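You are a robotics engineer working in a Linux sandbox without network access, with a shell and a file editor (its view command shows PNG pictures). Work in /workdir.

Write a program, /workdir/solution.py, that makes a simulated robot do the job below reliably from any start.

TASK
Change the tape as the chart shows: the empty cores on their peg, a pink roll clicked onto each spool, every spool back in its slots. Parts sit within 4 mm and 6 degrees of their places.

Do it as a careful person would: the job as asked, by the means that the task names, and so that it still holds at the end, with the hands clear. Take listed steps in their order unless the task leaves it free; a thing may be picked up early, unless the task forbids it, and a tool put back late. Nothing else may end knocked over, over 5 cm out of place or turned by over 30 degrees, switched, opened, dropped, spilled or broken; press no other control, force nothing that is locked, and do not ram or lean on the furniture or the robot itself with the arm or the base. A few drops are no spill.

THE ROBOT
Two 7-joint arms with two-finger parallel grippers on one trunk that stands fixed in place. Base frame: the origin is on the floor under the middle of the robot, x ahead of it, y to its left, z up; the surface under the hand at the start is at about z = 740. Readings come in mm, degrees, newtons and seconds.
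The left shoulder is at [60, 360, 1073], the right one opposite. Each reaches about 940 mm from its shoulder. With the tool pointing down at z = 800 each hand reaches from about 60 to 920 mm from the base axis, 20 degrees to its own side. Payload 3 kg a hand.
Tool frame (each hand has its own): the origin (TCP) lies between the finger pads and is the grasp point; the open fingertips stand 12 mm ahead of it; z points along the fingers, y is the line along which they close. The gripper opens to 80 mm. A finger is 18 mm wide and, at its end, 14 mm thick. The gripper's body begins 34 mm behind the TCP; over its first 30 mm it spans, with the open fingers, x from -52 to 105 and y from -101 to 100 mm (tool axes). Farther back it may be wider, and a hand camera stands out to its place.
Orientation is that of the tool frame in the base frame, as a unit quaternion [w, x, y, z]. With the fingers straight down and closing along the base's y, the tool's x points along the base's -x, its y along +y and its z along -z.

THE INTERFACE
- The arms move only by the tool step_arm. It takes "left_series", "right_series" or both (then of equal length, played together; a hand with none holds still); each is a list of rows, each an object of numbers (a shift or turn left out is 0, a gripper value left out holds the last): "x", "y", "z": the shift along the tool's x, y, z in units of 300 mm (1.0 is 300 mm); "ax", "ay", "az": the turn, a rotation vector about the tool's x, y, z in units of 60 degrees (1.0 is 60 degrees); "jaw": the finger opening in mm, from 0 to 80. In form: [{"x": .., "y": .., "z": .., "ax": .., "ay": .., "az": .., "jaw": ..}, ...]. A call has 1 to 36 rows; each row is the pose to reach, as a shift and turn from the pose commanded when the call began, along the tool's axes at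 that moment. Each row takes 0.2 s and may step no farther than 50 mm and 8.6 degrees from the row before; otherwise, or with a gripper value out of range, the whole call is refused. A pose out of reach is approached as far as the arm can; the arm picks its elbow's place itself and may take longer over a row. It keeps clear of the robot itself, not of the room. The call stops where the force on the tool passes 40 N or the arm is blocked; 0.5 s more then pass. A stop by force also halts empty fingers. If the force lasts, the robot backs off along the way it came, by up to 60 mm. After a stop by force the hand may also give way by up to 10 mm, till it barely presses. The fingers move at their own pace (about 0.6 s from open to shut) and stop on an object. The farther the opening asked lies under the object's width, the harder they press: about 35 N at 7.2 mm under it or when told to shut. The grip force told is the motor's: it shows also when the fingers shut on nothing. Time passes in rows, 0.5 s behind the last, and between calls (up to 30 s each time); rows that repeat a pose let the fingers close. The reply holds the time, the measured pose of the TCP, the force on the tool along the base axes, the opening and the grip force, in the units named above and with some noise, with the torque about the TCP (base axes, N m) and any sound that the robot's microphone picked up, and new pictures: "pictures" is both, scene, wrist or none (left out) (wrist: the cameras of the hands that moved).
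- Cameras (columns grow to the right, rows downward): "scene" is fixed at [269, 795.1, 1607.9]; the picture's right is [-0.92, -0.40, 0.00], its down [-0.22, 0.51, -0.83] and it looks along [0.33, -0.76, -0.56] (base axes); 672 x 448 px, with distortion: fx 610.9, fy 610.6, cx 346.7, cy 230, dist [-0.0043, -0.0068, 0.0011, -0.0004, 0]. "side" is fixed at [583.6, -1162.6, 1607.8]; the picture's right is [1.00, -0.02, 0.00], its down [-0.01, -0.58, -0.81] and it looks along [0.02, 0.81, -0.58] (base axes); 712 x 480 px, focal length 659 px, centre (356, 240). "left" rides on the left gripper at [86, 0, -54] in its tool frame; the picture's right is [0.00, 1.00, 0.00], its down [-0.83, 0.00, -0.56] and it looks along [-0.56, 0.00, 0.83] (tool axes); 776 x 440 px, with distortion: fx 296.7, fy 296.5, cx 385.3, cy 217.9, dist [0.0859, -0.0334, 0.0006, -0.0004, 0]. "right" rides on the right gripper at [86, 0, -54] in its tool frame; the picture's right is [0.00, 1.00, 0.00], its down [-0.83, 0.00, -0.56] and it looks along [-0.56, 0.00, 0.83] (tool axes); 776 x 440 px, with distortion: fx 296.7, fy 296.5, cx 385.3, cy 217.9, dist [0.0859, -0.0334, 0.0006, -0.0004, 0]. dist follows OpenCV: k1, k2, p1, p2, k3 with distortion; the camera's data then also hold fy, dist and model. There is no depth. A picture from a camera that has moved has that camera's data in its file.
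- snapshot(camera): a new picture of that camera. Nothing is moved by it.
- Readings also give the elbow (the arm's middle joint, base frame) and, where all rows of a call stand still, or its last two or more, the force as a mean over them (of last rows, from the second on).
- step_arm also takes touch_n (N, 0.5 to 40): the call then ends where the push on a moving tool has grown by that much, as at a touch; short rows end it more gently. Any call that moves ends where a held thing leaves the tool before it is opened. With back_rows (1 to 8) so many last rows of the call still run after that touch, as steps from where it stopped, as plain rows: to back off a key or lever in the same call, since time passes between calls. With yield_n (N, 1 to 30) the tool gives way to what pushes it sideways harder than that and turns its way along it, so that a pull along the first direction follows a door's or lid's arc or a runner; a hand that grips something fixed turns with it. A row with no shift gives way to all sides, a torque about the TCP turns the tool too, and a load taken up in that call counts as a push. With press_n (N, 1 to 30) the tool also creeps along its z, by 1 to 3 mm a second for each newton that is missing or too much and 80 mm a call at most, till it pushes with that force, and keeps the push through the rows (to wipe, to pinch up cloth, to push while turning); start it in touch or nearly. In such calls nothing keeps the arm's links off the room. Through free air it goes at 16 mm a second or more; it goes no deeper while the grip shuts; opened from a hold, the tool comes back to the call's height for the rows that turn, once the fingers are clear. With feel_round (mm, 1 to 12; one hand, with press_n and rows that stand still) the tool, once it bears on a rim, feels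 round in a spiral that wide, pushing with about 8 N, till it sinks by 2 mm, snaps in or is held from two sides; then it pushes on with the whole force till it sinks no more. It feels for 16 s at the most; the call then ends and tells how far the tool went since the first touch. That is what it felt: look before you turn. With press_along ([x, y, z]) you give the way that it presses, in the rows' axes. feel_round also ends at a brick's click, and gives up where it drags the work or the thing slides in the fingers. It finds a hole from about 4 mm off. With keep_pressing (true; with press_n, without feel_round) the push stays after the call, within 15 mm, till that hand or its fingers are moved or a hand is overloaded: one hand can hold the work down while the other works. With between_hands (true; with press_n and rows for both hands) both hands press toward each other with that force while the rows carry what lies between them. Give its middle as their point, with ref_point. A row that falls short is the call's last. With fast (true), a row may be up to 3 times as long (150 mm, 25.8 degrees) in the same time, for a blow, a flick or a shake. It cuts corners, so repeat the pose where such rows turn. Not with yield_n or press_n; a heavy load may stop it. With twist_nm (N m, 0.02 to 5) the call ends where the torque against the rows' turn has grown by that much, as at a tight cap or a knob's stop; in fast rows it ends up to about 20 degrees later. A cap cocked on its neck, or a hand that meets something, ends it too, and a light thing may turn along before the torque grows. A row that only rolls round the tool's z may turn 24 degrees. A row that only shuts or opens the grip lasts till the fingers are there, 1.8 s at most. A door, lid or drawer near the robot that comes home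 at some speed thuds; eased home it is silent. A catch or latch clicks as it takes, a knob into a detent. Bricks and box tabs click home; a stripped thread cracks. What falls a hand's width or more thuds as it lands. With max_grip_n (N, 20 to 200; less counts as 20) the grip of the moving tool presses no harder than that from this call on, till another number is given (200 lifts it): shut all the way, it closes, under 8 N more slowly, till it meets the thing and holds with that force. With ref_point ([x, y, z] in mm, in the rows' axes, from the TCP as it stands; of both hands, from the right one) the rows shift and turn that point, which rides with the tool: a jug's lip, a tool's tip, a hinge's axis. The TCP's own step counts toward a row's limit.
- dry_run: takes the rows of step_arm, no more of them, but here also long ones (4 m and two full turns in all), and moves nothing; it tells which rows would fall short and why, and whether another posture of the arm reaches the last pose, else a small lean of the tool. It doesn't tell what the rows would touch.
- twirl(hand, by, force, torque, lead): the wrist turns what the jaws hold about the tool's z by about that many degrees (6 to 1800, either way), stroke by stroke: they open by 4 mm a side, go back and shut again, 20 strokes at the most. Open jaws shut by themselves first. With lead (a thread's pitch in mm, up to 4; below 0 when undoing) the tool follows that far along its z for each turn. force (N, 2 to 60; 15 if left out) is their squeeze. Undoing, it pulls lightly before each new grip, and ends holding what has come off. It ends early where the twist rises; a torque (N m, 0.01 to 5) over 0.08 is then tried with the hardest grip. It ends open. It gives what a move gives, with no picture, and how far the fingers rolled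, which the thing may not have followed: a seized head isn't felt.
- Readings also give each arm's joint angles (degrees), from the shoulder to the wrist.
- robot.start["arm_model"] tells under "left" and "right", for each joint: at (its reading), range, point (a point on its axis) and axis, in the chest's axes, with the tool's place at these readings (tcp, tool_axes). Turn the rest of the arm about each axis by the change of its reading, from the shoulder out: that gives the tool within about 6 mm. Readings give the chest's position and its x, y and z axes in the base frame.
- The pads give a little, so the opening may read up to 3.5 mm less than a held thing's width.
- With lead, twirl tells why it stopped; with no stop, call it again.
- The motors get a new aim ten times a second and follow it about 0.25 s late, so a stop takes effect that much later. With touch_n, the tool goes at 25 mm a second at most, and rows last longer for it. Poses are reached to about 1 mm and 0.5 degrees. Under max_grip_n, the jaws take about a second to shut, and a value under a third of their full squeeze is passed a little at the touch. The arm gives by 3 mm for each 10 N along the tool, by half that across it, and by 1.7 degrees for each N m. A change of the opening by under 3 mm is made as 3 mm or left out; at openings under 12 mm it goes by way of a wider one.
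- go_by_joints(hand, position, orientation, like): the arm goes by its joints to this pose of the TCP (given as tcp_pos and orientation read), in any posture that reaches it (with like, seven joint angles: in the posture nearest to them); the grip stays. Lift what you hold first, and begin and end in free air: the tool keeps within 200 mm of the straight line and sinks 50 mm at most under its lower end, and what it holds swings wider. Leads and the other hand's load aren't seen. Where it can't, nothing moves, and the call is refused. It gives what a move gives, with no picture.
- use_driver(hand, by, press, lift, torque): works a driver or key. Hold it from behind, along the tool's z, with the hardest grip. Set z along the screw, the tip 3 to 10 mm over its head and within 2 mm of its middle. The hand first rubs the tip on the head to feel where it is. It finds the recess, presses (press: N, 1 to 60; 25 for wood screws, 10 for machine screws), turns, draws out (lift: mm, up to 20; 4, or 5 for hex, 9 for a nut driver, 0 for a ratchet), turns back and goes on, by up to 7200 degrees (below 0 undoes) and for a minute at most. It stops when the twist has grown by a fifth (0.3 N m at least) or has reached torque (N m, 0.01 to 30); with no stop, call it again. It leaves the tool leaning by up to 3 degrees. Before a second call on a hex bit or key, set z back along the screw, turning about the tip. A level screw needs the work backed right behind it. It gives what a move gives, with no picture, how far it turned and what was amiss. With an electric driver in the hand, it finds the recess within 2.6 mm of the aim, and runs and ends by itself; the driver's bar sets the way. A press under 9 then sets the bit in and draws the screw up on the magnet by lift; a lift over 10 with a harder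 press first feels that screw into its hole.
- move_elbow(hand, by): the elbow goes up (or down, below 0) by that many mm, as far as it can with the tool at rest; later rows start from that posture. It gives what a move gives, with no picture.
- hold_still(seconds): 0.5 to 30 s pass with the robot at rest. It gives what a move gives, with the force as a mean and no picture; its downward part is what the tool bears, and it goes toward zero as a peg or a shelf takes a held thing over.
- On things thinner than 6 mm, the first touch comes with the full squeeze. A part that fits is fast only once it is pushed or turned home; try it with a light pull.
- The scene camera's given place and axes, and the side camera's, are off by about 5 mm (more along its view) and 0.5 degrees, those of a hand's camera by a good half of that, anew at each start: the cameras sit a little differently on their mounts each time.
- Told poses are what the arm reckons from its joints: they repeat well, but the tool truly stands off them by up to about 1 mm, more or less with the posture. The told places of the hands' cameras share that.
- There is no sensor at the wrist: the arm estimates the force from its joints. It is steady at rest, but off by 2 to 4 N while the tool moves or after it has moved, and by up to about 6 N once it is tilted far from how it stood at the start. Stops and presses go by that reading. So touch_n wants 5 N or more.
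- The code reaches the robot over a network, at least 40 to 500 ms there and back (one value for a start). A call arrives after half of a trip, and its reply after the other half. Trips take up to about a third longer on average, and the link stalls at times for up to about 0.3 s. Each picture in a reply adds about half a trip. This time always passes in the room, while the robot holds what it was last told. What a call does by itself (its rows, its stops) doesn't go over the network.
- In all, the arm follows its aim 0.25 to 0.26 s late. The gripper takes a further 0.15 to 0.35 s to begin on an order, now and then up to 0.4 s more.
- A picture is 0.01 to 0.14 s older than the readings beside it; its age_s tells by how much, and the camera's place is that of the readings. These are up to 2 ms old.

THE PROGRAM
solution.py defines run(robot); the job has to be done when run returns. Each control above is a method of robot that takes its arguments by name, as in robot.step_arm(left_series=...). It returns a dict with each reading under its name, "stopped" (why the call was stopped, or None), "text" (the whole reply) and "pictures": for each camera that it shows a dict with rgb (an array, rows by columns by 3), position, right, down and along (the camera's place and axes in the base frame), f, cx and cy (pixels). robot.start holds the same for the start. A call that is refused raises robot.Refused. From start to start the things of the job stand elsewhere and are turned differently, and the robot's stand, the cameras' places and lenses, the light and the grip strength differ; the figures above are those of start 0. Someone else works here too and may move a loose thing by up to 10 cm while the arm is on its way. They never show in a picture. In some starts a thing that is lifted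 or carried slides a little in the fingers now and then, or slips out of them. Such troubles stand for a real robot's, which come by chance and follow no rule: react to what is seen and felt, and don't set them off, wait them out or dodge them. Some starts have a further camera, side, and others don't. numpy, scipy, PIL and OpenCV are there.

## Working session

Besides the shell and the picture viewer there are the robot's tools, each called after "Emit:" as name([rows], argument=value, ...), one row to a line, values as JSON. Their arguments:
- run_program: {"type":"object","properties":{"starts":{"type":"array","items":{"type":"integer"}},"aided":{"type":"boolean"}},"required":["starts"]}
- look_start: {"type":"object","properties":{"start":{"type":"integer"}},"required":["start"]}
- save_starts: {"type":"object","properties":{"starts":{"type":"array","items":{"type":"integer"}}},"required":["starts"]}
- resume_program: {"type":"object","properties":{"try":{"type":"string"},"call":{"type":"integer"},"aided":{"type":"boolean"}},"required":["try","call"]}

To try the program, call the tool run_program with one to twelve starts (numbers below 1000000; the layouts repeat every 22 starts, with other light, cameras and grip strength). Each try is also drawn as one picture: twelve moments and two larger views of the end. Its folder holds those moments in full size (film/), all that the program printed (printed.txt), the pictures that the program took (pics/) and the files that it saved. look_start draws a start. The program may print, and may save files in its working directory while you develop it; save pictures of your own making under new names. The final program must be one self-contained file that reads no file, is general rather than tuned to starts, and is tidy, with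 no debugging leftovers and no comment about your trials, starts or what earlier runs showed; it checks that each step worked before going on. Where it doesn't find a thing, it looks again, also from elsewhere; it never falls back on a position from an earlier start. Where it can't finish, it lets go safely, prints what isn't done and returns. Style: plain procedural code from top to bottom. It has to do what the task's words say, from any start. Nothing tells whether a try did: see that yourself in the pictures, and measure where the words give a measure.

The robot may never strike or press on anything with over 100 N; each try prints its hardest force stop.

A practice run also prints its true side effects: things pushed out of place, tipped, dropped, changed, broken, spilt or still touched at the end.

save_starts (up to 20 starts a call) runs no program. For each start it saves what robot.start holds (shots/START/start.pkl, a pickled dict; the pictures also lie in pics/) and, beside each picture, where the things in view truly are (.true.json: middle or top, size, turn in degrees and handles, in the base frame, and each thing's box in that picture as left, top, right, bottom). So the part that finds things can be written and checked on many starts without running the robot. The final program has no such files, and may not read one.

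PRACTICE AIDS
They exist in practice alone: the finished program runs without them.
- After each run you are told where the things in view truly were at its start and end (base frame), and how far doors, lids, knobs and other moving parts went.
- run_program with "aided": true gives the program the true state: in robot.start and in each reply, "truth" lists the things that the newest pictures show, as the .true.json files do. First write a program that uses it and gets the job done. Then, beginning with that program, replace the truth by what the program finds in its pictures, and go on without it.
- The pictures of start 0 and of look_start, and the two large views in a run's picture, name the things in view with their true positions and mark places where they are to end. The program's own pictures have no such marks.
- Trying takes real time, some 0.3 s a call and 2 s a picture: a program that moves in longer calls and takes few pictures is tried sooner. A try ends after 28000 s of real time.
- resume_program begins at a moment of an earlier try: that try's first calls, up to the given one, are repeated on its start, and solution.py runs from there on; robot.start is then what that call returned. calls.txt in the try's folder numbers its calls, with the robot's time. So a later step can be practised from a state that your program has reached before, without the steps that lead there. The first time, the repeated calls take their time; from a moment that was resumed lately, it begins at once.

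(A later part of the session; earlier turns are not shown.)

```bash
cd /workdir; cut -c1-200 runs/012_start1/printed.txt | sed -n 1,150p
```

```text
#1 1 look v001_l get_ready/calibrate/look spool [708, 78, 825] t90 | core [708, 78, 824] t90 | spool [708, 0, 825] t90 | core [708, 0, 824] t90 | spool [708, -78, 825] t90 | core [708, -78, 824] t90 |
      fit <lambda> [ 569.7  189.4 1094.5] moved [ 3.   1.9 -0.6] lean [0. 0.] sup 0.97 
#2 2 look v002_r get_ready/calibrate/look  
      fit <lambda> [ 513.9 -343.6 1091.8] moved [-1.  -1.5 -0.7] lean [0.  0.1] sup 0.92 
#3 5 l get_ready/move [ 599.9  279.3 1029.6] F [1.1, 0.6, -0.1] w 79.9 q [9, 2, 0, 122, 0, 56, -36] 
#4 8 l get_ready/move [ 642.1  250.3 1000.2] F [-0.2, -1.2, -1.2] w 22.4 q [-11, 29, 0, 111, 82, 97, -141] 
#5 12 r find_dispenser/move [ 639.9  -40.9 1000.9] F [-1.8, 0.4, -1.2] w 79.9 q [18, 24, 13, 97, -6, 60, 32] 
#6 13 look v003_r find_dispenser/look  
      yellow_body_in -> [652.   -2.7 825. ]
#7 14 r find_dispenser/move [651.4  -3.  979.6] F [0.2, 1.1, 1.1] w 79.9 q [21, 30, 13, 90, -7, 61, 35] 
#8 15 look v004_r find_dispenser/look  
      yellow_body_in -> [656.7   2.2 825. ]
      fit three_cores_shape [707.5  -0.  825.1] moved [ 6.8 -2.3  0.1] lean [3.9 0. ] sup 0.78 err [-0.5 -0.   0.1]
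      fit three_cores_shape [707.5  -0.  825.1] moved [10.8 -2.3  0.1] lean [-4.1  0. ] sup 0.78 err [-0.5 -0.   0.1]
      fit three_cores_shape [700.7  -0.2 823.6] moved [-0.  -2.5 -1.4] lean [1.1 0. ] sup 0.38 err [-7.3 -0.2 -1.4]
#9 18 r lift_out/move [707.4 -76.  945. ] F [-0.7, -0.9, 1.5] w 50.0 q [15, 36, 10, 87, -7, 58, 28] 
#10 20 look v005_r lift_out/look  
      fit seated_shape [707.6 -78.  829.3] moved [0.3 0.  4.2] lean [-0.  0.] sup 0.82 err [-0.4 -0.   4.3]
#11 21 r lift_out/move [707.6 -76.2 897.3] F [1.5, 1.0, 0.3] w 50.0 q [16, 39, 10, 88, -8, 54, 28] 
#12 23 r lift_out/move [707.6 -76.4 867. ] F [-0.7, 0.4, 2.8] w 50.0 q [16, 42, 10, 88, -8, 51, 28] 
#13 24 r lift_out/grip [707.6 -76.4 867.4] F [-1.3, 1.7, 2.0] w 25.5 q [16, 42, 10, 88, -8, 51, 28] 
#14 26 r lift_out/shift_by/move [707.8 -76.5 936.9] F [-0.3, 0.3, -1.0] w 25.5 q [16, 36, 10, 87, -7, 58, 28] 
#15 27 r pass_to_left/move [ 649.   -19.2 1037.3] F [-0.5, 1.5, -0.4] w 25.5 q [20, 25, 12, 89, -6, 66, 34] 
#16 29 l pass_to_left/move [ 649.8   65.1 1000.1] F [-1.1, 1.3, -2.0] w 22.4 q [1, 30, 10, 110, 94, 80, -140] 
#17 30 look v006_l pass_to_left/look spool [650, -20, 996] t91 | core [650, -20, 995] t91 
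      fit flange_shape [649.8 -19.  995.7] moved [ 0.4  0.9 -4.5] lean [0.  0.4] sup 0.89 err [-0.2  1.  -0.3]
      rib_bearing -> 30.5
#18 31 l pass_to_left/move [650.2  29.  996.6] F [-1.5, 0.0, -3.6] w 22.4 q [5, 32, 10, 108, 96, 78, -140] 
#19 32 look v007_l pass_to_left/look  
      fit flange_shape [649.8 -19.6 995.8] moved [-0.1 -0.6  0.1] lean [ 0.2 -0.2] sup 0.78 err [-0.2  0.4 -0.2]
      rib_bearing -> 30.5
#20 33 l pass_to_left/move [649.8  13.8 996.3] F [-1.4, -0.3, -2.0] w 22.4 q [6, 32, 10, 107, 97, 76, -140] 
#21 35 l pass_to_left/move [649.6  -4.3 995.5] F [-0.9, 0.1, -1.7] w 22.4 q [7, 33, 11, 106, 98, 75, -140] 
#22 36 look v008_l pass_to_left/spool_in_left/look  
      fit flange_shape [649.8 -19.4 995.3] moved [ 0.3  2.1 -0.4] lean [-0.5  0.1] sup 0.75 err [-0.2  0.6 -0.7]
#23 37 l pass_to_left/grip [649.6  -4.4 995.6] F [-0.4, 0.1, -1.5] w 15.0 q [7, 33, 11, 106, 98, 75, -140] 
#24 38 r pass_to_left/grip [ 648.7  -19.2 1037.9] F [-0.9, 0.2, 0.5] w 49.6 q [20, 25, 12, 89, -6, 66, 34] 
#25 40 r pass_to_left/shift_by/move [ 649.1  -19.2 1102.4] F [1.9, 0.5, 0.6] w 49.6 q [20, 24, 13, 82, -5, 75, 33] 
#26 42 r pass_to_left/move [ 596.7 -289.6  999.5] F [1.6, 0.8, 0.3] w 49.6 q [4, 4, 4, 125, 0, 51, 8] 
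#27 43 look v009_l core_to_peg/spool_in_left/look spool [649, -20, 995] t91 | core [649, -20, 995] t91 
      fit flange_shape [649.5 -19.2 995.2] moved [ 0.   2.1 -0.4] lean [-0.5  0. ] sup 0.76 err [0.5 0.8 0.2]
#28 45 l tilt_over/carry/move [675.2 255.4 952.9] F [-1.0, -0.4, -3.0] w 15.0 q [-11, 39, 1, 102, 82, 96, -141] 
#29 46 l tilt_over/carry/move [675.8 255.1 909.2] F [1.6, 1.5, -0.6] w 15.0 q [-3, 36, -4, 104, 74, 81, -140] 
#30 47 look v010_l core_to_peg/look spool [676, 240, 904] t110 | core [676, 240, 904] t110 
      fit peg_shape [676.  196.1 843.3] moved [0.  0.5 1.2] lean [0. 0.] sup 0.72 
      fit flange_shape [675.8 240.8 904.5] moved [0.  2.1 0.4] lean [-0.3  0.2] sup 0.63 err [-0.2  0.8  0.5]
#31 49 l tilt_over/carry/move [676.  241.2 881. ] F [0.4, 0.6, 0.0] w 15.0 q [0, 37, -4, 104, 73, 76, -140] 
#32 50 l tilt_over/carry/move [675.8 235.2 883.2] F [0.3, 0.4, -1.9] w 15.0 q [2, 35, -5, 105, 70, 71, -138] 
#33 51 l tilt_over/carry/move [676.5 226.6 885. ] F [-1.1, 1.8, -0.6] w 15.0 q [7, 32, -7, 107, 65, 63, -132] 
#34 52 l tilt_over/carry/move [676.1 217.7 886.2] F [-1.2, 1.1, 1.4] w 15.0 q [12, 30, -9, 108, 58, 56, -125] 
#35 53 l tilt_over/carry/move [676.1 207.3 887.1] F [0.6, -0.4, -1.1] w 15.0 q [18, 29, -11, 109, 49, 50, -117] 
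#36 55 l tilt_over/carry/move [676.  200.8 883.9] F [0.6, 1.7, 0.4] w 15.0 q [24, 29, -14, 109, 39, 46, -107] 
#37 56 l tilt_over/carry/move [675.7 198.6 883.6] F [-1.1, 0.3, -0.5] w 15.0 q [32, 30, -21, 108, 29, 45, -97] 
#38 57 l tilt_over/carry/move [675.9 194.7 883.7] F [1.6, 1.6, -0.6] w 15.0 q [39, 32, -26, 107, 19, 45, -87] 
#39 58 look v011_l core_to_peg/look spool [676, 195, 868] t179 | core [673, 196, 766] t180 
      drum_is_bare -> True
#40 59 l tilt_over/carry/move [676.6 196.4 917.7] F [1.1, -0.4, 0.0] w 15.0 q [39, 28, -26, 106, 17, 50, -86] 
#41 61 l tilt_over/carry/move [676.6 233.6 925.7] F [-0.7, 0.9, -0.8] w 15.0 q [18, 26, -16, 108, 52, 58, -120] 
#42 62 look v012_l core_to_peg/look spool [676, 225, 913] t145 
      drum_is_bare -> True
      cores_on_peg -> 1
#43 63 l tilt_over/carry/move [676.5 209.6 980. ] F [-1.3, -0.2, -1.9] w 15.0 q [6, 27, -9, 106, 73, 78, -131] 
#44 65 l core_to_peg/carry/move [ 649.5   -4.6 1000.5] F [-1.6, 1.5, 0.5] w 15.0 q [13, 32, 4, 106, 101, 78, -139] 
#45 66 r pick_roll/find_rolls/move [ 567.  -290.1 1000.1] F [0.5, 0.9, -0.6] w 35.4 q [4, -1, 4, 131, 0, 50, 8] 
#46 67 look v013_r pick_roll/find_rolls/look spool [649, -20, 1000] t91 
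      fit roll_shape [ 759.  -351.5  750.1] moved [ 1.   0.5 -1.9] lean [-0.2  0.1] sup 0.71 err [-0.  -0.5 -1.9]
      fit roll_shape [ 583.3 -235.1  751.6] moved [-0.7  0.9 -0.4] lean [-0.2 -0.3] sup 0.90 err [-0.7  0.9 -0.4]
      fit roll_shape [ 790.9 -206.7  750.2] moved [ 2.9  1.3 -1.8] lean [-0.2 -0.3] sup 0.63 err [-0.1  0.3 -1.8]
#47 71 r pick_roll/move [ 714.4 -351.3  871.1] F [-1.1, 0.8, 0.1] w 35.4 q [-8, 33, 10, 103, -8, 45, -85] 
#48 72 look v014_r pick_roll/look  
      fit roll_shape [ 759.1 -351.3  752.1] moved [1.1 0.7 0.1] lean [-0.   0.1] sup 0.97 err [ 0.1 -0.3  0.1]
      fit roll_shape [ 584.  -235.   751.8] moved [-0.   1.  -0.2] lean [ 0.1 -0. ] sup 0.74 err [-0.   1.  -0.2]
      fit roll_shape [ 791.1 -207.   751.6] moved [ 1.1  3.  -0.4] lean [0.2 0. ] sup 0.72 err [ 0.1 -0.  -0.4]
#49 74 r pick_roll/move [ 714.6 -350.7  797.1] F [0.5, 2.0, 2.8] w 35.4 q [-7, 41, 8, 102, -9, 38, -84] 
#50 74 look v015_r pick_roll/look  
      fit roll_shape [ 759.2 -350.8  752.1] moved [-0.8 -0.8  0.1] lean [0.  0.1] sup 0.92 err [0.2 0.2 0.1]
      fit roll_shape [ 582.4 -232.9  750.9] moved [-1.6  3.1 -1.1] lean [0.4 0.1] sup 0.56 err [-1.6  3.1 -1.1]
#51 76 r pick_roll/move [ 714.7 -351.   782.4] F [-1.6, 1.9, 1.2] w 35.4 q [-7, 43, 8, 101, -9, 36, -83] 
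#52 77 r pick_roll/move [ 714.2 -351.3  766.5] F [0.7, 1.5, 2.5] w 35.4 q [-7, 45, 8, 101, -10, 35, -83] 
#53 78 r pick_roll/grip [ 714.3 -351.2  766.4] F [-0.3, 1.3, 2.5] w 13.9 q [-7, 45, 8, 101, -10, 35, -83] 
#54 80 r pick_roll/shift_by/move [ 713.7 -350.5  885.3] F [-0.5, 1.9, -0.9] w 13.9 q [-9, 31, 10, 103, -8, 46, -84] 
#55 83 r slide_roll_on/move [ 648.7 -210.6 1044.8] F [0.1, -2.3, -1.5] w 13.9 q [-19, 13, 24, 113, 47, 61, -66] 
#56 85 r slide_roll_on/move [ 649.4 -109.6 1044.8] F [0.0, -1.6, -0.1] w 13.9 q [-22, 27, 31, 112, 85, 76, -46] 
#57 86 look v016_l slide_roll_on/spool_in_left/look roll [649, -96, 1000] t90 
      fit flange_shape [ 649.4  -19.6 1000.3] moved [ 0.1  2.  -0.2] lean [-0.4  0.1] sup 0.74 err [0.4 0.4 0.3]
#58 87 l slide_roll_on/carry/move [ 649.5   -4.6 1000.5] F [-2.6, -0.4, -2.3] w 15.0 q [13, 32, 4, 106, 101, 78, -139] 
#59 88 look v017_r slide_roll_on/roll_in_right/look  
      fit roll_shape [ 650.1  -95.6 1000.8] moved [ 0.4 -0.1  0.7] lean [0.4 0. ] sup 0.83 err [1.1 0.4 0.8]
#60 89 r slide_roll_on/carry/move [ 648.8  -88.5 1044.6] F [1.0, -1.4, -1.9] w 13.9 q [-21, 27, 32, 112, 86, 74, -46] 
#61 90 look v018_l slide_roll_on/look spool [649, -20, 1000] t90 | roll [648, -75, 999] t90 
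      fit flange_shape [ 649.6  -19.5 1000.1] moved [ 0.   2.1 -0.3] lean [-0.3  0. ] sup 0.73 err [0.6 0.5 0.1]
      fit roll_behind_spool_shape [ 648.7  -75.  1000.5] moved [-0.4 -0.4  0.1] lean [-0.7 -1. ] sup 0.96 err [ 0.7 -0.   1.5]
#62 91 r slide_roll_on/carry/move [ 648.7  -65.8 1044.2] F [0.4, -0.7, 0.1] w 13.9 q [-19, 28, 33, 111, 88, 72, -47] 
#63 92 look v019_l slide_roll_on/look roll [649, -52, 999] t90 
      fit flange_shape [ 649.5  -19.9 1000.2] moved [ 0.   2.  -0.1] lean [-0.2  0.1] sup 0.81 err [0.5 0.1 0.2]
      fit roll_behind_spool_shape [648.8 -52.2 999.8] moved [-0.1  0.2 -0.2] lean [-0.7 -0.6] sup 0.92 err [-0.2 -0.2  0.8]
#64 93 r slide_roll_on/carry/move [ 649.4  -60.8 1044.4] F [-0.9, -1.7, 0.2] w 13.9 q [-18, 29, 33, 111, 88, 71, -47] 
#65 95 r slide_roll_on/carry/move [ 650.1  -42.4 1044.8] F [-0.2, -4.1, -0.5] w 13.9 q [-17, 29, 33, 110, 89, 69, -47] 
#66 96 look v020_l slide_roll_on/look spool [650, -19, 1000] t90 | roll [650, -29, 999] t90 
      fit flange_shape [649.8 -18.3 999.8] moved [ 0.   2.  -0.1] lean [-0.1  0. ] sup 0.84 err [-0.2  0.7 -0.2]
      fit roll_behind_spool_shape [ 650.2  -29.3 1000.3] moved [0.4 2.  0.5] lean [-0.3 -0.6] sup 0.86 err [ 0.2 -0.3  1.3]
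#67 97 r slide_roll_on/grip [ 649.7  -42.8 1045.4] F [0.3, -3.3, 1.0] w 23.8 q [-17, 29, 33, 110, 89, 69, -47] 
#68 99 r slide_roll_on/shift_by/move [ 649.8  -73.2 1044.8] F [-0.1, 0.1, 0.3] w 24.1 q [-19, 28, 32, 111, 87, 72, -47] 
#69 100 r press_home/move [ 648.3  -84.5 1000.5] F [-1.1, -0.9, -1.4] w 79.2 q [-19, 33, 31, 111, 85, 73, -50] 
#70 101 look v021_r press_home/look roll [649, -30, 999] t92 
      fit roll_shape [ 649.5  -28.7 1000.4] moved [0.  0.2 0.3] lean [-0.3  2.1] sup 0.92 err [0.5 1.3 1.4]
#71 103 r press_home/move [ 649.7  -57.6 1000.3] F [0.8, -1.5, -0.9] w 79.2 q [-17, 34, 32, 110, 87, 70, -50] 
#72 105 r press_home/move [ 652.   -36.5 1000.3] F [1.5, -16.1, 1.1] w 79.2 q [-15, 35, 32, 108, 88, 68, -50] 
#73 106 r press_home/move [ 652.4  -35.  1000. ] F [2.1, -19.3, 1.1] w 79.2 q [-15, 35, 32, 108, 88, 68, -50] 
#74 107 r press_home/move [652.8 -33.4 999.9] F [2.6, -21.2, 0.2] w 79.2 q [-15, 35, 32, 108, 88, 68, -50] 
#75 108 r press_home/move [653.  -31.6 999.7] F [2.2, -22.7, 1.2] w 79.6 q [-15, 35, 32, 108, 88, 68, -50] ['heard: snap']
#76 110 r press_home/move [ 648.6  -89.7 1000.7] F [0.4, 1.9, 0.6] w 79.2 q [-20, 33, 30, 111, 85, 74, -50] 
#77 112 r pass_to_right/move [ 649.6 -110.2 1110.7] F [0.2, 0.3, 1.0] w 50.3 q [-10, 11, 24, 107, 47, 60, -9] 
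#78 114 r pass_to_right/move [ 649.   -20.2 1110.1] F [-1.4, -2.0, -0.4] w 50.3 q [14, 24, 20, 81, -8, 76, 35] 
#79 115 look v022_r pass_to_right/look spool [649, -20, 1000] t89 | roll [649, -20, 1000] t89 
      fit roll_shape [ 648.7  -19.7 1000.3] moved [-0.8  0.2  0.2] lean [-0.4 -0.2] sup 0.92 err [-0.3  0.3  0.3]
#80 117 r pass_to_right/move [ 648.7  -18.3 1040.4] F [0.6, 0.1, 0.5] w 50.3 q [14, 26, 19, 89, -9, 67, 35] 
#81 119 r pass_to_right/grip [ 648.7  -18.3 1040.6] F [0.7, -0.5, 0.6] w 25.8 q [14, 26, 19, 89, -9, 67, 35] 
#82 120 l pass_to_right/grip [ 649.9   -4.8 1000.1] F [-2.5, 1.8, -1.1] w 21.8 q [12, 32, 5, 106, 101, 78, -140] 
#83 121 l pass_to_right/shift_by/move [649.5  29.9 999.9] F [-1.9, -0.4, -1.0] w 21.8 q [10, 31, 3, 108, 99, 81, -140] 
#84 123 l pass_to_right/move [ 649.3  249.9 1000.1] F [-3.8, -1.3, -0.8] w 21.8 q [-4, 30, -7, 109, 85, 100, -140] 
#85 125 r put_back/move [707.1 -77.6 954.1] F [0.5, 1.9, 0.3] w 25.8 q [11, 35, 16, 86, -10, 60, 29] 
#86 125 look v023_r put_back/loaded_spool_in_right/look spool [708, -79, 913] t89 | roll [708, -79, 913] t89 
      fit roll_shape [707.5 -78.8 913.3] moved [ 0.5 -0.1 -0.4] lean [-0.6 -0.8] sup 0.85 err [-0.5  0.2  0.3]
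#87 126 r put_back/carry/move [707.  -77.  933.6] F [1.2, 1.4, 0.6] w 25.8 q [11, 37, 16, 87, -11, 58, 30] 
#88 129 r put_back/carry/move [706.7 -76.8 892.3] F [0.1, 0.7, 1.5] w 25.8 q [12, 40, 15, 88, -12, 53, 30] 
#89 131 r put_back/carry/move [707.3 -77.6 865.6] F [1.7, -0.2, 3.1] w 25.8 q [11, 43, 16, 88, -14, 51, 32] ["stopped in row 10 (right hand): the force on the tool changed by as much as was asked; the
#90 133 r put_back/grip [707.2 -77.6 865.5] F [1.8, -1.1, 0.4] w 47.9 q [11, 43, 16, 88, -14, 51, 32] 
#91 134 r put_back/shift_by/move [707.  -77.5 951.1] F [0.7, 1.4, -3.2] w 47.9 q [10, 36, 17, 87, -11, 60, 30] 
#92 135 look v024_r put_back/look spool [709, -77, 825] t90 | roll [709, -77, 825] t90 
      fit <lambda> [708.  -76.7 826.6] moved [ 0.4  1.3 -2.8] lean [ 0. -0.] sup 1.00 err [-1.   0.3  1.6]
#93 137 r lift_out/move [706.5   0.4 944.6] F [1.1, 0.7, -0.1] w 50.7 q [17, 43, 17, 75, -12, 64, 35] 
#94 138 look v025_r lift_out/look spool [709, 78, 825] t90 | core [709, 78, 824] t90 | spool [709, 0, 825] t90 | core [709, 0, 824] t90 
      fit seated_shape [707.5  -0.1 829.2] moved [ 0. -0.  4.] lean [-0.  0.] sup 0.82 err [-1.5 -0.1  4.2]
#95 139 r lift_out/move [707.3   1.9 897.2] F [1.1, 1.0, 0.7] w 50.7 q [18, 47, 16, 76, -13, 59, 36] 
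#96 140 r lift_out/move [707.5   1.1 867.5] F [0.9, 0.2, 1.8] w 50.7 q [18, 49, 15, 76, -14, 56, 36] 
#97 142 r lift_out/grip [707.5   1.1 867.6] F [1.0, 0.6, 1.7] w 25.5 q [18, 49, 15, 76, -14, 56, 36] 
#98 144 r lift_out/shift_by/move [707.    1.3 936.8] F [0.1, 0.7, -1.4] w 25.5 q [18, 44, 16, 75, -12, 63, 35] 
#99 146 r pass_to_left/move [ 649.1  -18.1 1038.3] F [1.8, -0.1, -0.4] w 24.5 q [16, 26, 18, 89, -9, 67, 35] 
#100 147 l pass_to_left/move [ 650.    65.3 1001. ] F [-0.8, 1.7, 0.5] w 21.8 q [7, 30, 3, 110, 96, 83, -140] 
#101 148 look v026_l pass_to_left/look spool [650, -18, 990] t92 | core [650, -19, 989] t90 
      fit flange_shape [650.7 -17.6 989.9] moved [  1.3   2.3 -10.2] lean [0.4 1.5] sup 0.83 err [ 0.7  0.4 -0.1]
      rib_bearing -> 45.5
#102 150 l pass_to_left/move [650.6  30.9 990.9] F [-1.1, -0.7, -2.1] w 21.8 q [9, 31, 5, 108, 98, 78, -124] 
#103 150 look v027_l pass_to_left/look spool [650, -19, 990] t92 
      fit flange_shape [650.6 -17.8 989.6] moved [-0.1 -0.2 -0.3] lean [-0. -0.] sup 0.80 err [ 0.6  1.2 -0.4]
      rib_bearing -> 45.5
#104 152 l pass_to_left/move [649.6  15.3 991.1] F [-1.4, 0.7, -2.3] w 21.8 q [10, 32, 5, 107, 99, 77, -125] 
#105 153 l pass_to_left/move [650.3  -2.9 990.1] F [-2.4, 0.1, -2.0] w 21.8 q [11, 33, 6, 106, 100, 76, -124] 
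#106 154 look v028_l pass_to_left/spool_in_left/look spool [650, -19, 989] t92 | core [650, -20, 989] t90 
```

View /workdir/runs/012_start1/film.png

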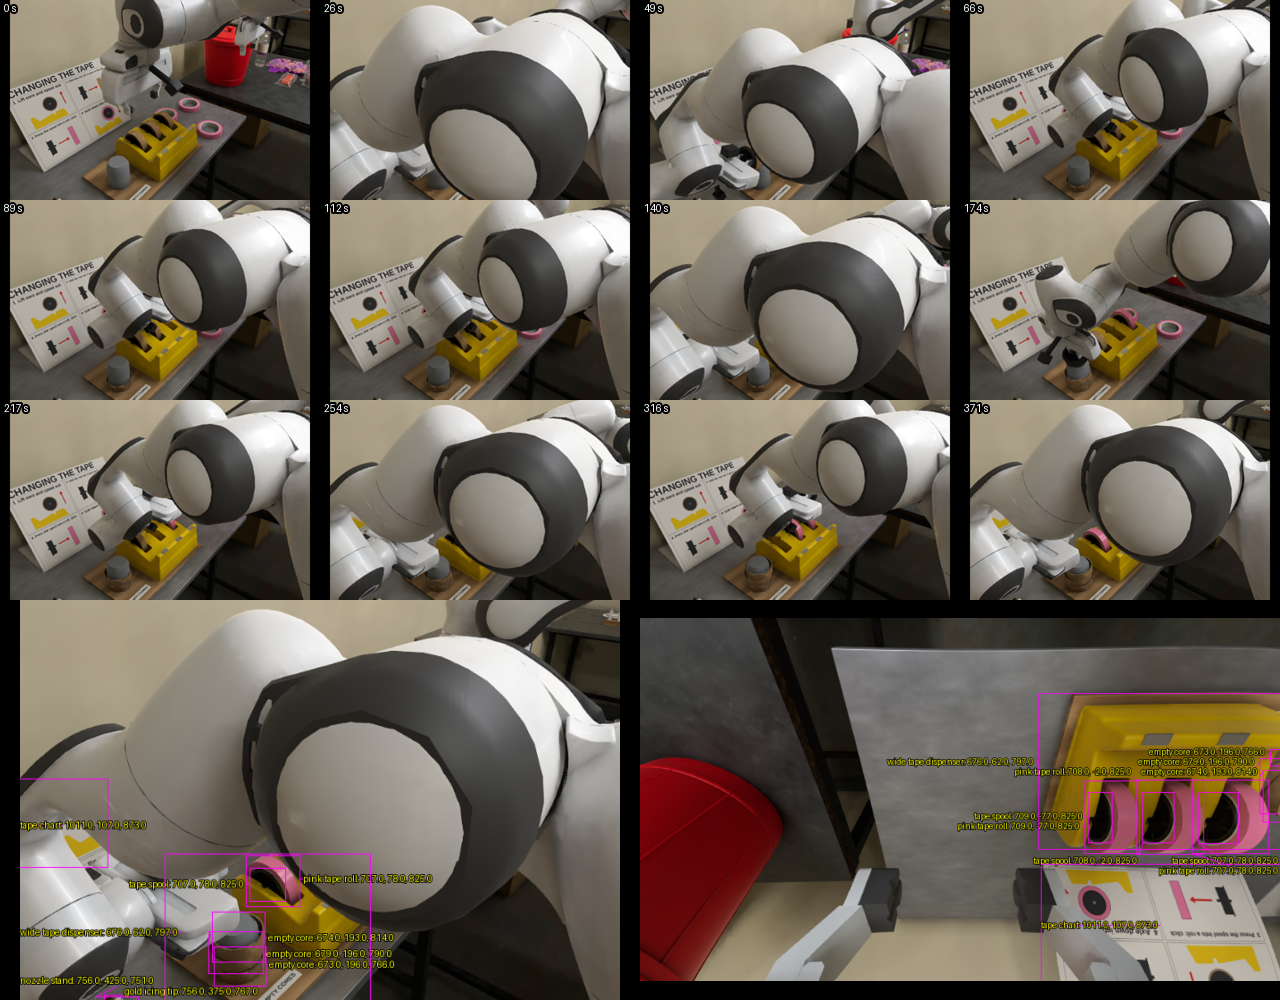

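```bash
cd /workdir; ls; ls src dev; cat src/mk.sh; cat src/p0_head.py src/p1_move.py
```

```text
dev
pics
runs
shots
solution.py
src
start0
dev:
a1.py
a2.py
ba.pkl
ba.py
base.py
base2.py
c1.py
e1.py
e2.py
e3.py
e4.py
e5.py
e6.py
ef.py
kin.py
ld.py
mont.py
pad.pkl
padfit.py
pegfit.py
rect.py
spfit.py
t1.py
t2.py
tip.py
tri.py
vt.py

src:
dbg.py
mk.sh
p0_head.py
p1_move.py
p2_see.py
p3_job.py
#!/bin/bash
cd /workdir/src
if [ "$1" = final ]; then cat p0_head.py p1_move.py p2_see.py p3_job.py > ../solution.py; else cat p0_head.py p1_move.py p2_see.py p3_job.py "$@" dbg.py > ../solution.py; fi
python3 -c "import ast;ast.parse(open('/workdir/solution.py').read())"
"""Change the tape in the three-bay dispenser, one spool after the other.

The right hand lifts a spool out and passes it to the left, which holds it by the hub and tips
the core onto the peg. The right hand slides a roll on, presses it till it clicks, takes the
spool back and lowers it into its slots. Lengths are in mm, angles in degrees.
"""
import cv2
import numpy as np
from scipy.optimize import least_squares
from scipy.spatial.transform import Rotation

X, Y, Z = np.eye(3)
HANDS = ('left', 'right')

# The parts. A spool, core or roll has its origin in the middle and its z along the axle.
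TABLE = 740.0
AXLE_HEIGHT = 85.0
BAY_PITCH = 78.0
WELL_TOP = 12.0
WELL_HALF_WIDTH = 16.0
HALF_WIDTH = 12.0
CORE_RADIUS = 41.5
BORE_RADIUS = 38.0
ROLL_RADIUS = 52.0
FLANGE_RADIUS = 40.0
RECESS_RADIUS = 33.0
HUB_RADIUS = 8.0
FLANGE_FACE = 14.5
PEG_OFFSET = np.array([-32.0, 195.5, 17.0])
PEG_RADIUS = 35.0
PEG_TOP_RADIUS = 27.0
PEG_CHAMFER = 13.5

# Edges of a finger pad in the tool frame, y counted from the pad's gripping face.
PAD_EDGES = np.array([[[8.31, 9.32, 9.0], [8.31, 9.44, -4.0]], [[7.0, 7.99, -5.82], [-7.5, 7.96, -5.82]],
                      [[8.31, 3.5, 9.72], [8.31, 8.0, 9.72]], [[-8.31, 7.0, -5.82], [-8.31, 2.0, -5.82]]])

state = {}


class Trouble(Exception):
    """A step did not work."""


# ---------------------------------------------------------------- geometry

def vec(*values):
    return np.array(values, float)


def unit(v):
    return v / np.linalg.norm(v)


def turn(axis, degrees):
    return Rotation.from_rotvec(unit(axis) * np.radians(degrees)).as_matrix()


def frame(z, y):
    """Axes with the given z, and y as near to the given one as it can be."""
    z = unit(z)
    y = unit(y - z * (y @ z))
    return np.column_stack([np.cross(y, z), y, z])


def angle_between(a, b):
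    return np.degrees(np.arccos(np.clip(unit(a) @ unit(b), -1, 1)))


def swing(a, b):
    """The shortest rotation that takes direction a to direction b."""
    axis = np.cross(a, b)
    return turn(axis, angle_between(a, b)) if np.linalg.norm(axis) > 1e-9 else np.eye(3)


DOWN = frame(-Z, Y)
LEFT_LEVEL = frame(-Y, X)
RIGHT_LEVEL = frame(Y, Z)
UPRIGHT = frame(Y, Z)


# ---------------------------------------------------------------- moving

def reading(hand, name):
    return state['reply'][hand + '_' + name]


def pose(hand):
    w, x, y, z = reading(hand, 'orientation')
    return vec(*reading(hand, 'tcp_pos')), Rotation.from_quat([x, y, z, w]).as_matrix()


def play(hand, rows, **options):
    state['reply'] = state['robot'].step_arm(**{hand + '_series': rows}, **options)
    return state['reply']


def move(hand, position=None, axes=None, jaw=None, step=35.0, turn_step=7.5, **options):
    """Go straight to a pose. Gives True if a touch that was asked for ended the move."""
    start, start_axes = state['aim'][hand]
    position = start if position is None else position
    axes = start_axes if axes is None else axes
    shift = (position - start) @ start_axes
    spin = np.degrees(Rotation.from_matrix(start_axes.T @ axes).as_rotvec())
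    count = int(np.clip(np.ceil(max(np.linalg.norm(shift) / step, np.linalg.norm(spin) / turn_step)), 1, 36))
    whole = np.concatenate([shift / 300, spin / 60])
    rows = [dict(zip(('x', 'y', 'z', 'ax', 'ay', 'az'), (whole * (k + 1) / count).tolist())) for k in range(count)]
    if jaw is not None:
        rows[0]['jaw'] = float(jaw)
    reply = play(hand, rows, **options)
    reached, reached_axes = pose(hand)
    short = 'out of reach' in reply['text']
    if reply['stopped'] or short:
        state['aim'][hand] = reached, reached_axes
    elif np.linalg.norm(reading(hand, 'wrist_force')) < 6:
        lag = Rotation.from_matrix(axes.T @ reached_axes).as_rotvec()
        state['aim'][hand] = position + 0.3 * (reached - position), axes @ Rotation.from_rotvec(0.3 * lag).as_matrix()
    else:
        state['aim'][hand] = position, axes
    if reply['stopped'] and 'touch_n' not in options:
        raise Trouble('the %s hand was stopped: %s' % (hand, reply['stopped']))
    if short and np.linalg.norm(reached - position) > 8:
        raise Trouble('the %s hand cannot reach its place' % hand)
    return bool(reply['stopped'])


def shift_by(hand, offset, **options):
    return move(hand, state['aim'][hand][0] + offset, **options)


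def grip(hand, opening):
    """Set the fingers and give the opening that they came to."""
    play(hand, [{'jaw': float(opening)}])
    return reading(hand, 'gripper_width')


def look(hand):
    picture = play(hand, [{}], pictures='wrist')['pictures'][hand]
    position, axes = pose(hand)
    seat, seat_axes = state['mount'][hand]
    return make_view(picture, position + axes @ seat, axes @ seat_axes)


def in_hand(hand, centre, axes):
    """The centre and the axle of a thing in the tool's frame."""
    position, tool = pose(hand)
    return (centre - position) @ tool, axes[:, 2] @ tool


def carry(hand, held, centre, tool, axle=None, **options):
    """Bring a held thing's centre to a place, with the tool as near these axes as the thing's axle allows."""
    if axle is not None:
        tool = swing(tool @ held[1], axle) @ tool
    return move(hand, centre - tool @ held[0], tool, **options)


def site(x, y, z):
    """A place given from the middle spool's seat, along the dispenser's axes."""
    return state['origin'] + state['bench'] @ vec(x, y, z)
```

```bash
cd /workdir; cat src/p2_see.py
```

```text
# ---------------------------------------------------------------- cameras

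def make_view(picture, position, axes):
    rgb = np.asarray(picture['rgb'], np.float32)
    return {'rgb': cv2.GaussianBlur(rgb, (0, 0), 1.0),
            'tone': cv2.GaussianBlur(255 * np.sqrt((rgb + 6) / 261), (0, 0), 0.8),
            'position': position, 'axes': axes,
            'focal': vec(picture['f'], picture.get('fy', picture['f'])),
            'centre': vec(picture['cx'], picture['cy']),
            'dist': np.asarray(picture.get('dist', np.zeros(5)), float)}


def told_view(picture):
    axes = np.column_stack([picture['right'], picture['down'], picture['along']])
    return make_view(picture, vec(*picture['position']), axes)


def project(view, points):
    """Pixels of points; those behind the camera land far outside the picture."""
    local = (points - view['position']) @ view['axes']
    depth = np.maximum(local[..., 2], 1e-3)
    x, y = local[..., 0] / depth, local[..., 1] / depth
    k1, k2, p1, p2, k3 = view['dist']
    r2 = np.minimum(x * x + y * y, 2.6)
    x, y = np.clip(x, -9, 9), np.clip(y, -9, 9)
    gain = 1 + r2 * (k1 + r2 * (k2 + r2 * k3))
    bent = np.stack([x * gain + 2 * p1 * x * y + p2 * (r2 + 2 * x * x),
                     y * gain + 2 * p2 * x * y + p1 * (r2 + 2 * y * y)], -1)
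    return bent * view['focal'] + view['centre']


def sample(image, pixels):
    """Values of an image at a two-dimensional array of pixels."""
    pixels = pixels.astype(np.float32)
    return cv2.remap(image, pixels[..., 0], pixels[..., 1], cv2.INTER_LINEAR, borderMode=cv2.BORDER_REPLICATE)


def in_picture(view, pixels, margin=0):
    rows, columns = view['rgb'].shape[:2]
    return np.all((pixels >= margin) & (pixels <= vec(columns, rows) - 1 - margin), -1)


def colour_mask(view, colour):
    red, green, blue = cv2.split(view['rgb'] + 1)
    if colour == 'pink':
        mask = (red > 60) & (green < 0.84 * red) & (green > 0.33 * red) & (blue - green > 0.02 * red)
    elif colour == 'yellow':
        mask = (red > 60) & (green > 0.68 * red) & (green < 1.05 * red) & (blue < 0.38 * green)
    elif colour == 'brown':
        mask = (red > 45) & (green < 0.92 * red) & (green > 0.55 * red) & (blue < 0.92 * green) & (blue > 0.38 * green)
    else:
        mask = np.maximum(np.maximum(red, green), blue) < 0.45 * np.median(green) + 12
    return mask.astype(np.float32)


def colour_share(view, colour, points):
    """The share of the points in view that have this colour."""
    pixels = project(view, points)
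    seen = in_picture(view, pixels)
    return float(sample(colour_mask(view, colour), pixels[None])[0][seen].mean()) if seen.any() else 0.0


def plan_view(view, colour, height, low, high, step):
    """Where a colour lies on a level plane: a map, and the place of each of its cells."""
    x, y = np.meshgrid(np.arange(low[0], high[0], step), np.arange(low[1], high[1], step), indexing='ij')
    places = np.stack([x, y, np.full_like(x, height)], -1)
    pixels = project(view, places)
    return sample(colour_mask(view, colour), pixels) * in_picture(view, pixels).astype(np.float32), places


# ---------------------------------------------------------------- outlines
# An outline is an array of points with their tangents. A shape is a function that gives the
# outline seen from an eye, both in the thing's own frame.

def segment(start, end, count):
    points = np.linspace(start, end, count)
    return np.stack([points, np.tile(unit(end - start), (count, 1))], 1)


def arc(eye, radius, height, spread=180.0):
    """The part of a circle about z that lies within spread degrees of the eye's bearing."""
    count = int(max(6, radius * spread / 110))
    angles = np.arctan2(eye[1], eye[0]) + np.radians(spread) * (2 * (np.arange(count) + 0.5) / count - 1)
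    cos, sin, zero = np.cos(angles), np.sin(angles), np.zeros(count)
    return np.stack([np.column_stack([radius * cos, radius * sin, zero + height]), np.column_stack([-sin, cos, zero])], 1)


def facing(eye, radius):
    """How many degrees of a cylinder's wall the eye sees to each side."""
    return np.degrees(np.arccos(min(1.0, radius / max(np.hypot(eye[0], eye[1]), 1e-6))))


def flanks(eye, low_radius, low, high_radius, high, count=8):
    """The two straight sides of a cylinder or a cone about z."""
    slope = (low_radius - high_radius) / (high - low)
    spread = facing(eye, high_radius - slope * (eye[2] - high))
    if not 1 < spread < 179:
        return np.zeros((0, 2, 3))
    ways = [turn(Z, side * spread) @ unit(eye * vec(1, 1, 0)) for side in (1, -1)]
    return np.concatenate([segment(low_radius * way + low * Z, high_radius * way + high * Z, count) for way in ways])


def wheel_shape(eye, radius, inner):
    parts = [flanks(eye, radius, 2 - HALF_WIDTH, radius, HALF_WIDTH - 2)]
    for side in (1, -1):
        if side * eye[2] > HALF_WIDTH + 0.2 * np.linalg.norm(eye):
            parts += [arc(eye, r, side * HALF_WIDTH) for r in (radius,) + inner]
        else:
            parts.append(arc(eye, radius, side * HALF_WIDTH, facing(eye, radius)))
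    return np.concatenate(parts)


def roll_shape(eye):
    return wheel_shape(eye, ROLL_RADIUS, (CORE_RADIUS,))


def roll_behind_spool_shape(eye):
    return np.concatenate([arc(eye, ROLL_RADIUS, HALF_WIDTH, 85), arc(eye, CORE_RADIUS, HALF_WIDTH, 70),
                           arc(eye, ROLL_RADIUS, -HALF_WIDTH, facing(eye, ROLL_RADIUS))])


def seated_shape(eye, radius=CORE_RADIUS):
    """What the dispenser leaves in sight of a core or a roll, which hangs a little below the axle."""
    outline = wheel_shape(eye + Y, radius, ())
    outline[:, 0] -= Y
    points = outline[:, 0]
    way_up = np.maximum(WELL_TOP - points[:, 1], 0) / np.maximum(eye[1] - points[:, 1], 1e-6)
    return outline[(way_up == 0) | (np.abs(points[:, 2] + way_up * (eye[2] - points[:, 2])) < WELL_HALF_WIDTH)]


def three_cores_shape(eye):
    parts = []
    for bay in (-1, 0, 1):
        outline = seated_shape(eye - bay * BAY_PITCH * Z)
        outline[:, 0] += bay * BAY_PITCH * Z
        parts.append(outline)
    return np.concatenate(parts)


def flange_shape(eye):
    return np.concatenate([arc(eye, FLANGE_RADIUS, FLANGE_FACE, 100), arc(eye, RECESS_RADIUS, FLANGE_FACE, 125),
                           arc(eye, RECESS_RADIUS, FLANGE_FACE, 124), arc(eye, HUB_RADIUS, FLANGE_FACE + 0.3, 110)])


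def peg_shape(eye):
    return np.concatenate([arc(eye, PEG_TOP_RADIUS, 0), arc(eye, PEG_TOP_RADIUS, 0, 179),
                           flanks(eye, PEG_RADIUS, -36, PEG_RADIUS, -PEG_CHAMFER - 1),
                           flanks(eye, PEG_RADIUS, -PEG_CHAMFER, PEG_TOP_RADIUS, 0, 5)])


def pads_outline(opening):
    parts = []
    for side in (1, -1):
        for (start, end), count in zip((PAD_EDGES + opening / 2 * Y) * vec(1, side, 1), (14, 12, 6, 6)):
            parts.append(segment(start, end, count))
    return np.concatenate(parts)


# ---------------------------------------------------------------- fitting a shape to a picture

def place_outline(view, shape, centre, axes):
    """The outline in view: its points in the thing's frame, their pixels and the normals there."""
    outline = shape((view['position'] - centre) @ axes)
    points = centre + outline[:, 0] @ axes.T
    pixels = project(view, points)
    along = project(view, points + 0.2 * outline[:, 1] @ axes.T) - pixels
    along /= np.linalg.norm(along, axis=1, keepdims=True) + 1e-9
    seen = in_picture(view, pixels, 4)
    return outline[seen, 0], pixels[seen], np.column_stack([-along[:, 1], along[:, 0]])[seen]


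def nearest_edges(view, pixels, normals, reach):
    """For each pixel, how far along its normal the strongest edge lies, and whether there is one."""
    steps = np.arange(-reach - 1, reach + 1.01, 0.5)
    across = pixels[:, None] + steps[:, None] * normals[:, None]
    sideways = normals[:, None, ::-1] * vec(1.5, -1.5)
    profile = sum(sample(view['tone'], across + k * sideways) for k in (-1, 0, 1)) / 3
    strength = np.linalg.norm(profile[:, 2:] - profile[:, :-2], axis=2)
    best = np.argmax(strength[:, 1:-1], 1) + 1
    before, peak, after = (strength[np.arange(len(best)), best + k] for k in (-1, 0, 1))
    offsets = steps[best + 1] + 0.25 * (before - after) / np.minimum(before - 2 * peak + after, -1e-6)
    return offsets, (peak >= before) & (peak >= after) & (peak > 3)


def best_shift(view, shape, centre, axes, span):
    """The shift, within span along the thing's axes, that lays most of its outline on edges."""
    points, _, normals = place_outline(view, shape, centre, axes)
    if len(points) < 10:
        return np.zeros(3)
    pitch = 3 * np.linalg.norm(centre - view['position']) / view['focal'][0]
    ranges = [np.linspace(-s, s, 2 * int(min(np.ceil(s / pitch), 13)) + 1) for s in span]
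    shifts = np.stack(np.meshgrid(*ranges), -1).reshape(-1, 3) @ axes.T
    every = max(1, len(points) // 70)
    pixels = project(view, centre + points[::every] @ axes.T + shifts[:, None])
    reach = 2.2 * normals[::every]
    contrast = np.linalg.norm(sample(view['tone'], pixels + reach) - sample(view['tone'], pixels - reach), axis=2)
    return shifts[np.argmax(np.minimum(contrast, 30).mean(1))]


def fit_shape(view, shape, centre, axes, span, lean):
    """Fit a shape that lies within about span (mm) and lean (degrees) of a guess, in its own axes.

    Gives its centre, its axes and the share of its outline that the picture bears out.
    """
    scale = np.concatenate([span, np.radians(lean)])

    def posed(x):
        return centre + axes @ (x * scale)[:3], axes @ Rotation.from_rotvec((x * scale)[3:]).as_matrix()

    def misfit(x):
        origin, turned = posed(x)
        gaps = ((project(view, origin + points @ turned.T) - pixels) * normals).sum(1) - offsets
        return np.concatenate([gaps[found], 0.7 * x])

    shift = best_shift(view, shape, centre, axes, span) @ axes
    x = np.concatenate([shift / np.maximum(span, 1e-6), np.zeros(3)])
    for reach in (5, 4, 3, 2, 2):
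        points, pixels, normals = place_outline(view, shape, *posed(x))
        if len(points) < 20:
            return centre, axes, 0.0
        offsets, found = nearest_edges(view, pixels, normals, reach)
        x = least_squares(misfit, x, loss='cauchy', f_scale=reach / 5, max_nfev=12).x
    return (*posed(x), float(np.sum(np.abs(misfit(x)[:-6]) < 1.0) / len(points)))


def rib_bearing(view, centre, axes):
    """The angle about the spool's axle, from its x, of one of the six ribs in its recess."""
    bearings = np.arange(0, 60, 0.5)
    angles = np.radians(bearings[:, None] + 60 * np.arange(6))[..., None]
    radii = np.linspace(25, 31, 9)
    flat = np.stack([radii * np.cos(angles), radii * np.sin(angles), 0 * angles * radii], -1).reshape(len(bearings), -1, 3)
    grey = view['tone'].mean(2)
    top, wall = (sample(grey, project(view, centre + (flat + height * Z) @ axes.T)) for height in (12.0, 8.5))
    score = np.clip(top - wall, -25, 25).mean(1)
    score = sum(np.roll(score, k) for k in range(-2, 3))
    return bearings[np.argmax(score)]


# ---------------------------------------------------------------- finding things

def wheel_top(centre, axes, radius):
    """Points on the upper, near part of the tread of a core or a roll that stands on edge."""
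    angles, across = np.meshgrid(np.radians(np.linspace(30, 90, 9)), np.linspace(-7, 7, 3))
    local = np.column_stack([radius * np.cos(angles.ravel()), radius * np.sin(angles.ravel()), across.ravel()])
    return centre + local @ axes.T


def yellow_body_in(view):
    """The middle of the dispenser's body, or None."""
    yellow, places = plan_view(view, 'yellow', TABLE + AXLE_HEIGHT, (300, -600), (1100, 600), 4)
    body = cv2.blur(yellow, (55, 50))
    if body.max() < 0.35:
        return None
    middle = places[np.unravel_index(np.argmax(body), body.shape)]
    for _ in range(3):
        middle = places[(np.abs(places - middle).max(2) < 135) & (yellow > 0.5)].mean(0)
    return middle


def dispenser_in(view, body):
    """The middle spool's centre and the dispenser's turn, or None."""
    yellow, places = plan_view(view, 'yellow', TABLE + AXLE_HEIGHT, body - 240, body + 240, 4)
    brown, _ = plan_view(view, 'brown', TABLE + AXLE_HEIGHT + 25, body - 240, body + 240, 4)
    near_body = np.all(np.abs(places - body)[..., :2] < (100, 40), axis=2)
    x, y = np.meshgrid(np.arange(-40, 41, 4), np.arange(-120, 121, 4), indexing='ij')
    guesses = []
    for yaw in range(-24, 25, 4):
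        across = y * np.cos(np.radians(yaw)) - x * np.sin(np.radians(yaw))
        off_bay = np.abs((across + BAY_PITCH / 2) % BAY_PITCH - BAY_PITCH / 2)
        inside = (np.abs(x * np.cos(np.radians(yaw)) + y * np.sin(np.radians(yaw))) < 36) & (np.abs(across) < 95)
        score = (cv2.filter2D(brown, -1, (inside & (off_bay < 12)).astype(np.float32))
                 + cv2.filter2D(yellow - brown, -1, (inside & (off_bay > 24)).astype(np.float32))) * near_body
        guesses.append((score.max(), yaw, places[np.unravel_index(np.argmax(score), score.shape)]))
    best = None
    for _, yaw, place in sorted(guesses, key=lambda guess: -guess[0])[:3]:
        fit = fit_shape(view, three_cores_shape, place, turn(Z, yaw) @ UPRIGHT, vec(18, 10, 12), vec(0, 4, 0))
        if best is None or fit[2] > best[2]:
            best = fit
    centre, axes, support = best
    shares = [colour_share(view, 'brown', wheel_top(centre + bay * BAY_PITCH * axes[:, 2], axes, CORE_RADIUS))
              for bay in (-1, 0, 1)]
    return (centre, axes @ UPRIGHT.T) if support > 0.55 and min(shares) > 0.5 else None


def ring_points(centre, axes, radius, height):
    return centre + arc(X, radius, height)[:, 0] @ axes.T


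def rolls_in(view, table):
    """The centres of the rolls that lie flat on the table in this view."""
    pink, places = plan_view(view, 'pink', table + 2 * HALF_WIDTH, (300, -750), (1100, 450), 2)
    radii = np.hypot(*np.meshgrid(np.arange(-60, 61, 2), np.arange(-60, 61, 2)))
    tape, hole = (radii > 42) & (radii < 52), radii < 40
    score = cv2.filter2D(pink, -1, (tape / tape.sum() - hole / hole.sum()).astype(np.float32))
    rolls = []
    while score.max() > 0.5:
        place = places[np.unravel_index(np.argmax(score), score.shape)]
        score[np.linalg.norm(places - place, axis=2) < 70] = 0
        centre, axes, support = fit_shape(view, roll_shape, place - HALF_WIDTH * Z, np.eye(3), vec(8, 8, 2), vec(1, 1, 0))
        if support > 0.45 and colour_share(view, 'pink', ring_points(centre, axes, 47, HALF_WIDTH)) > 0.6:
            rolls.append(centre)
    return rolls
```

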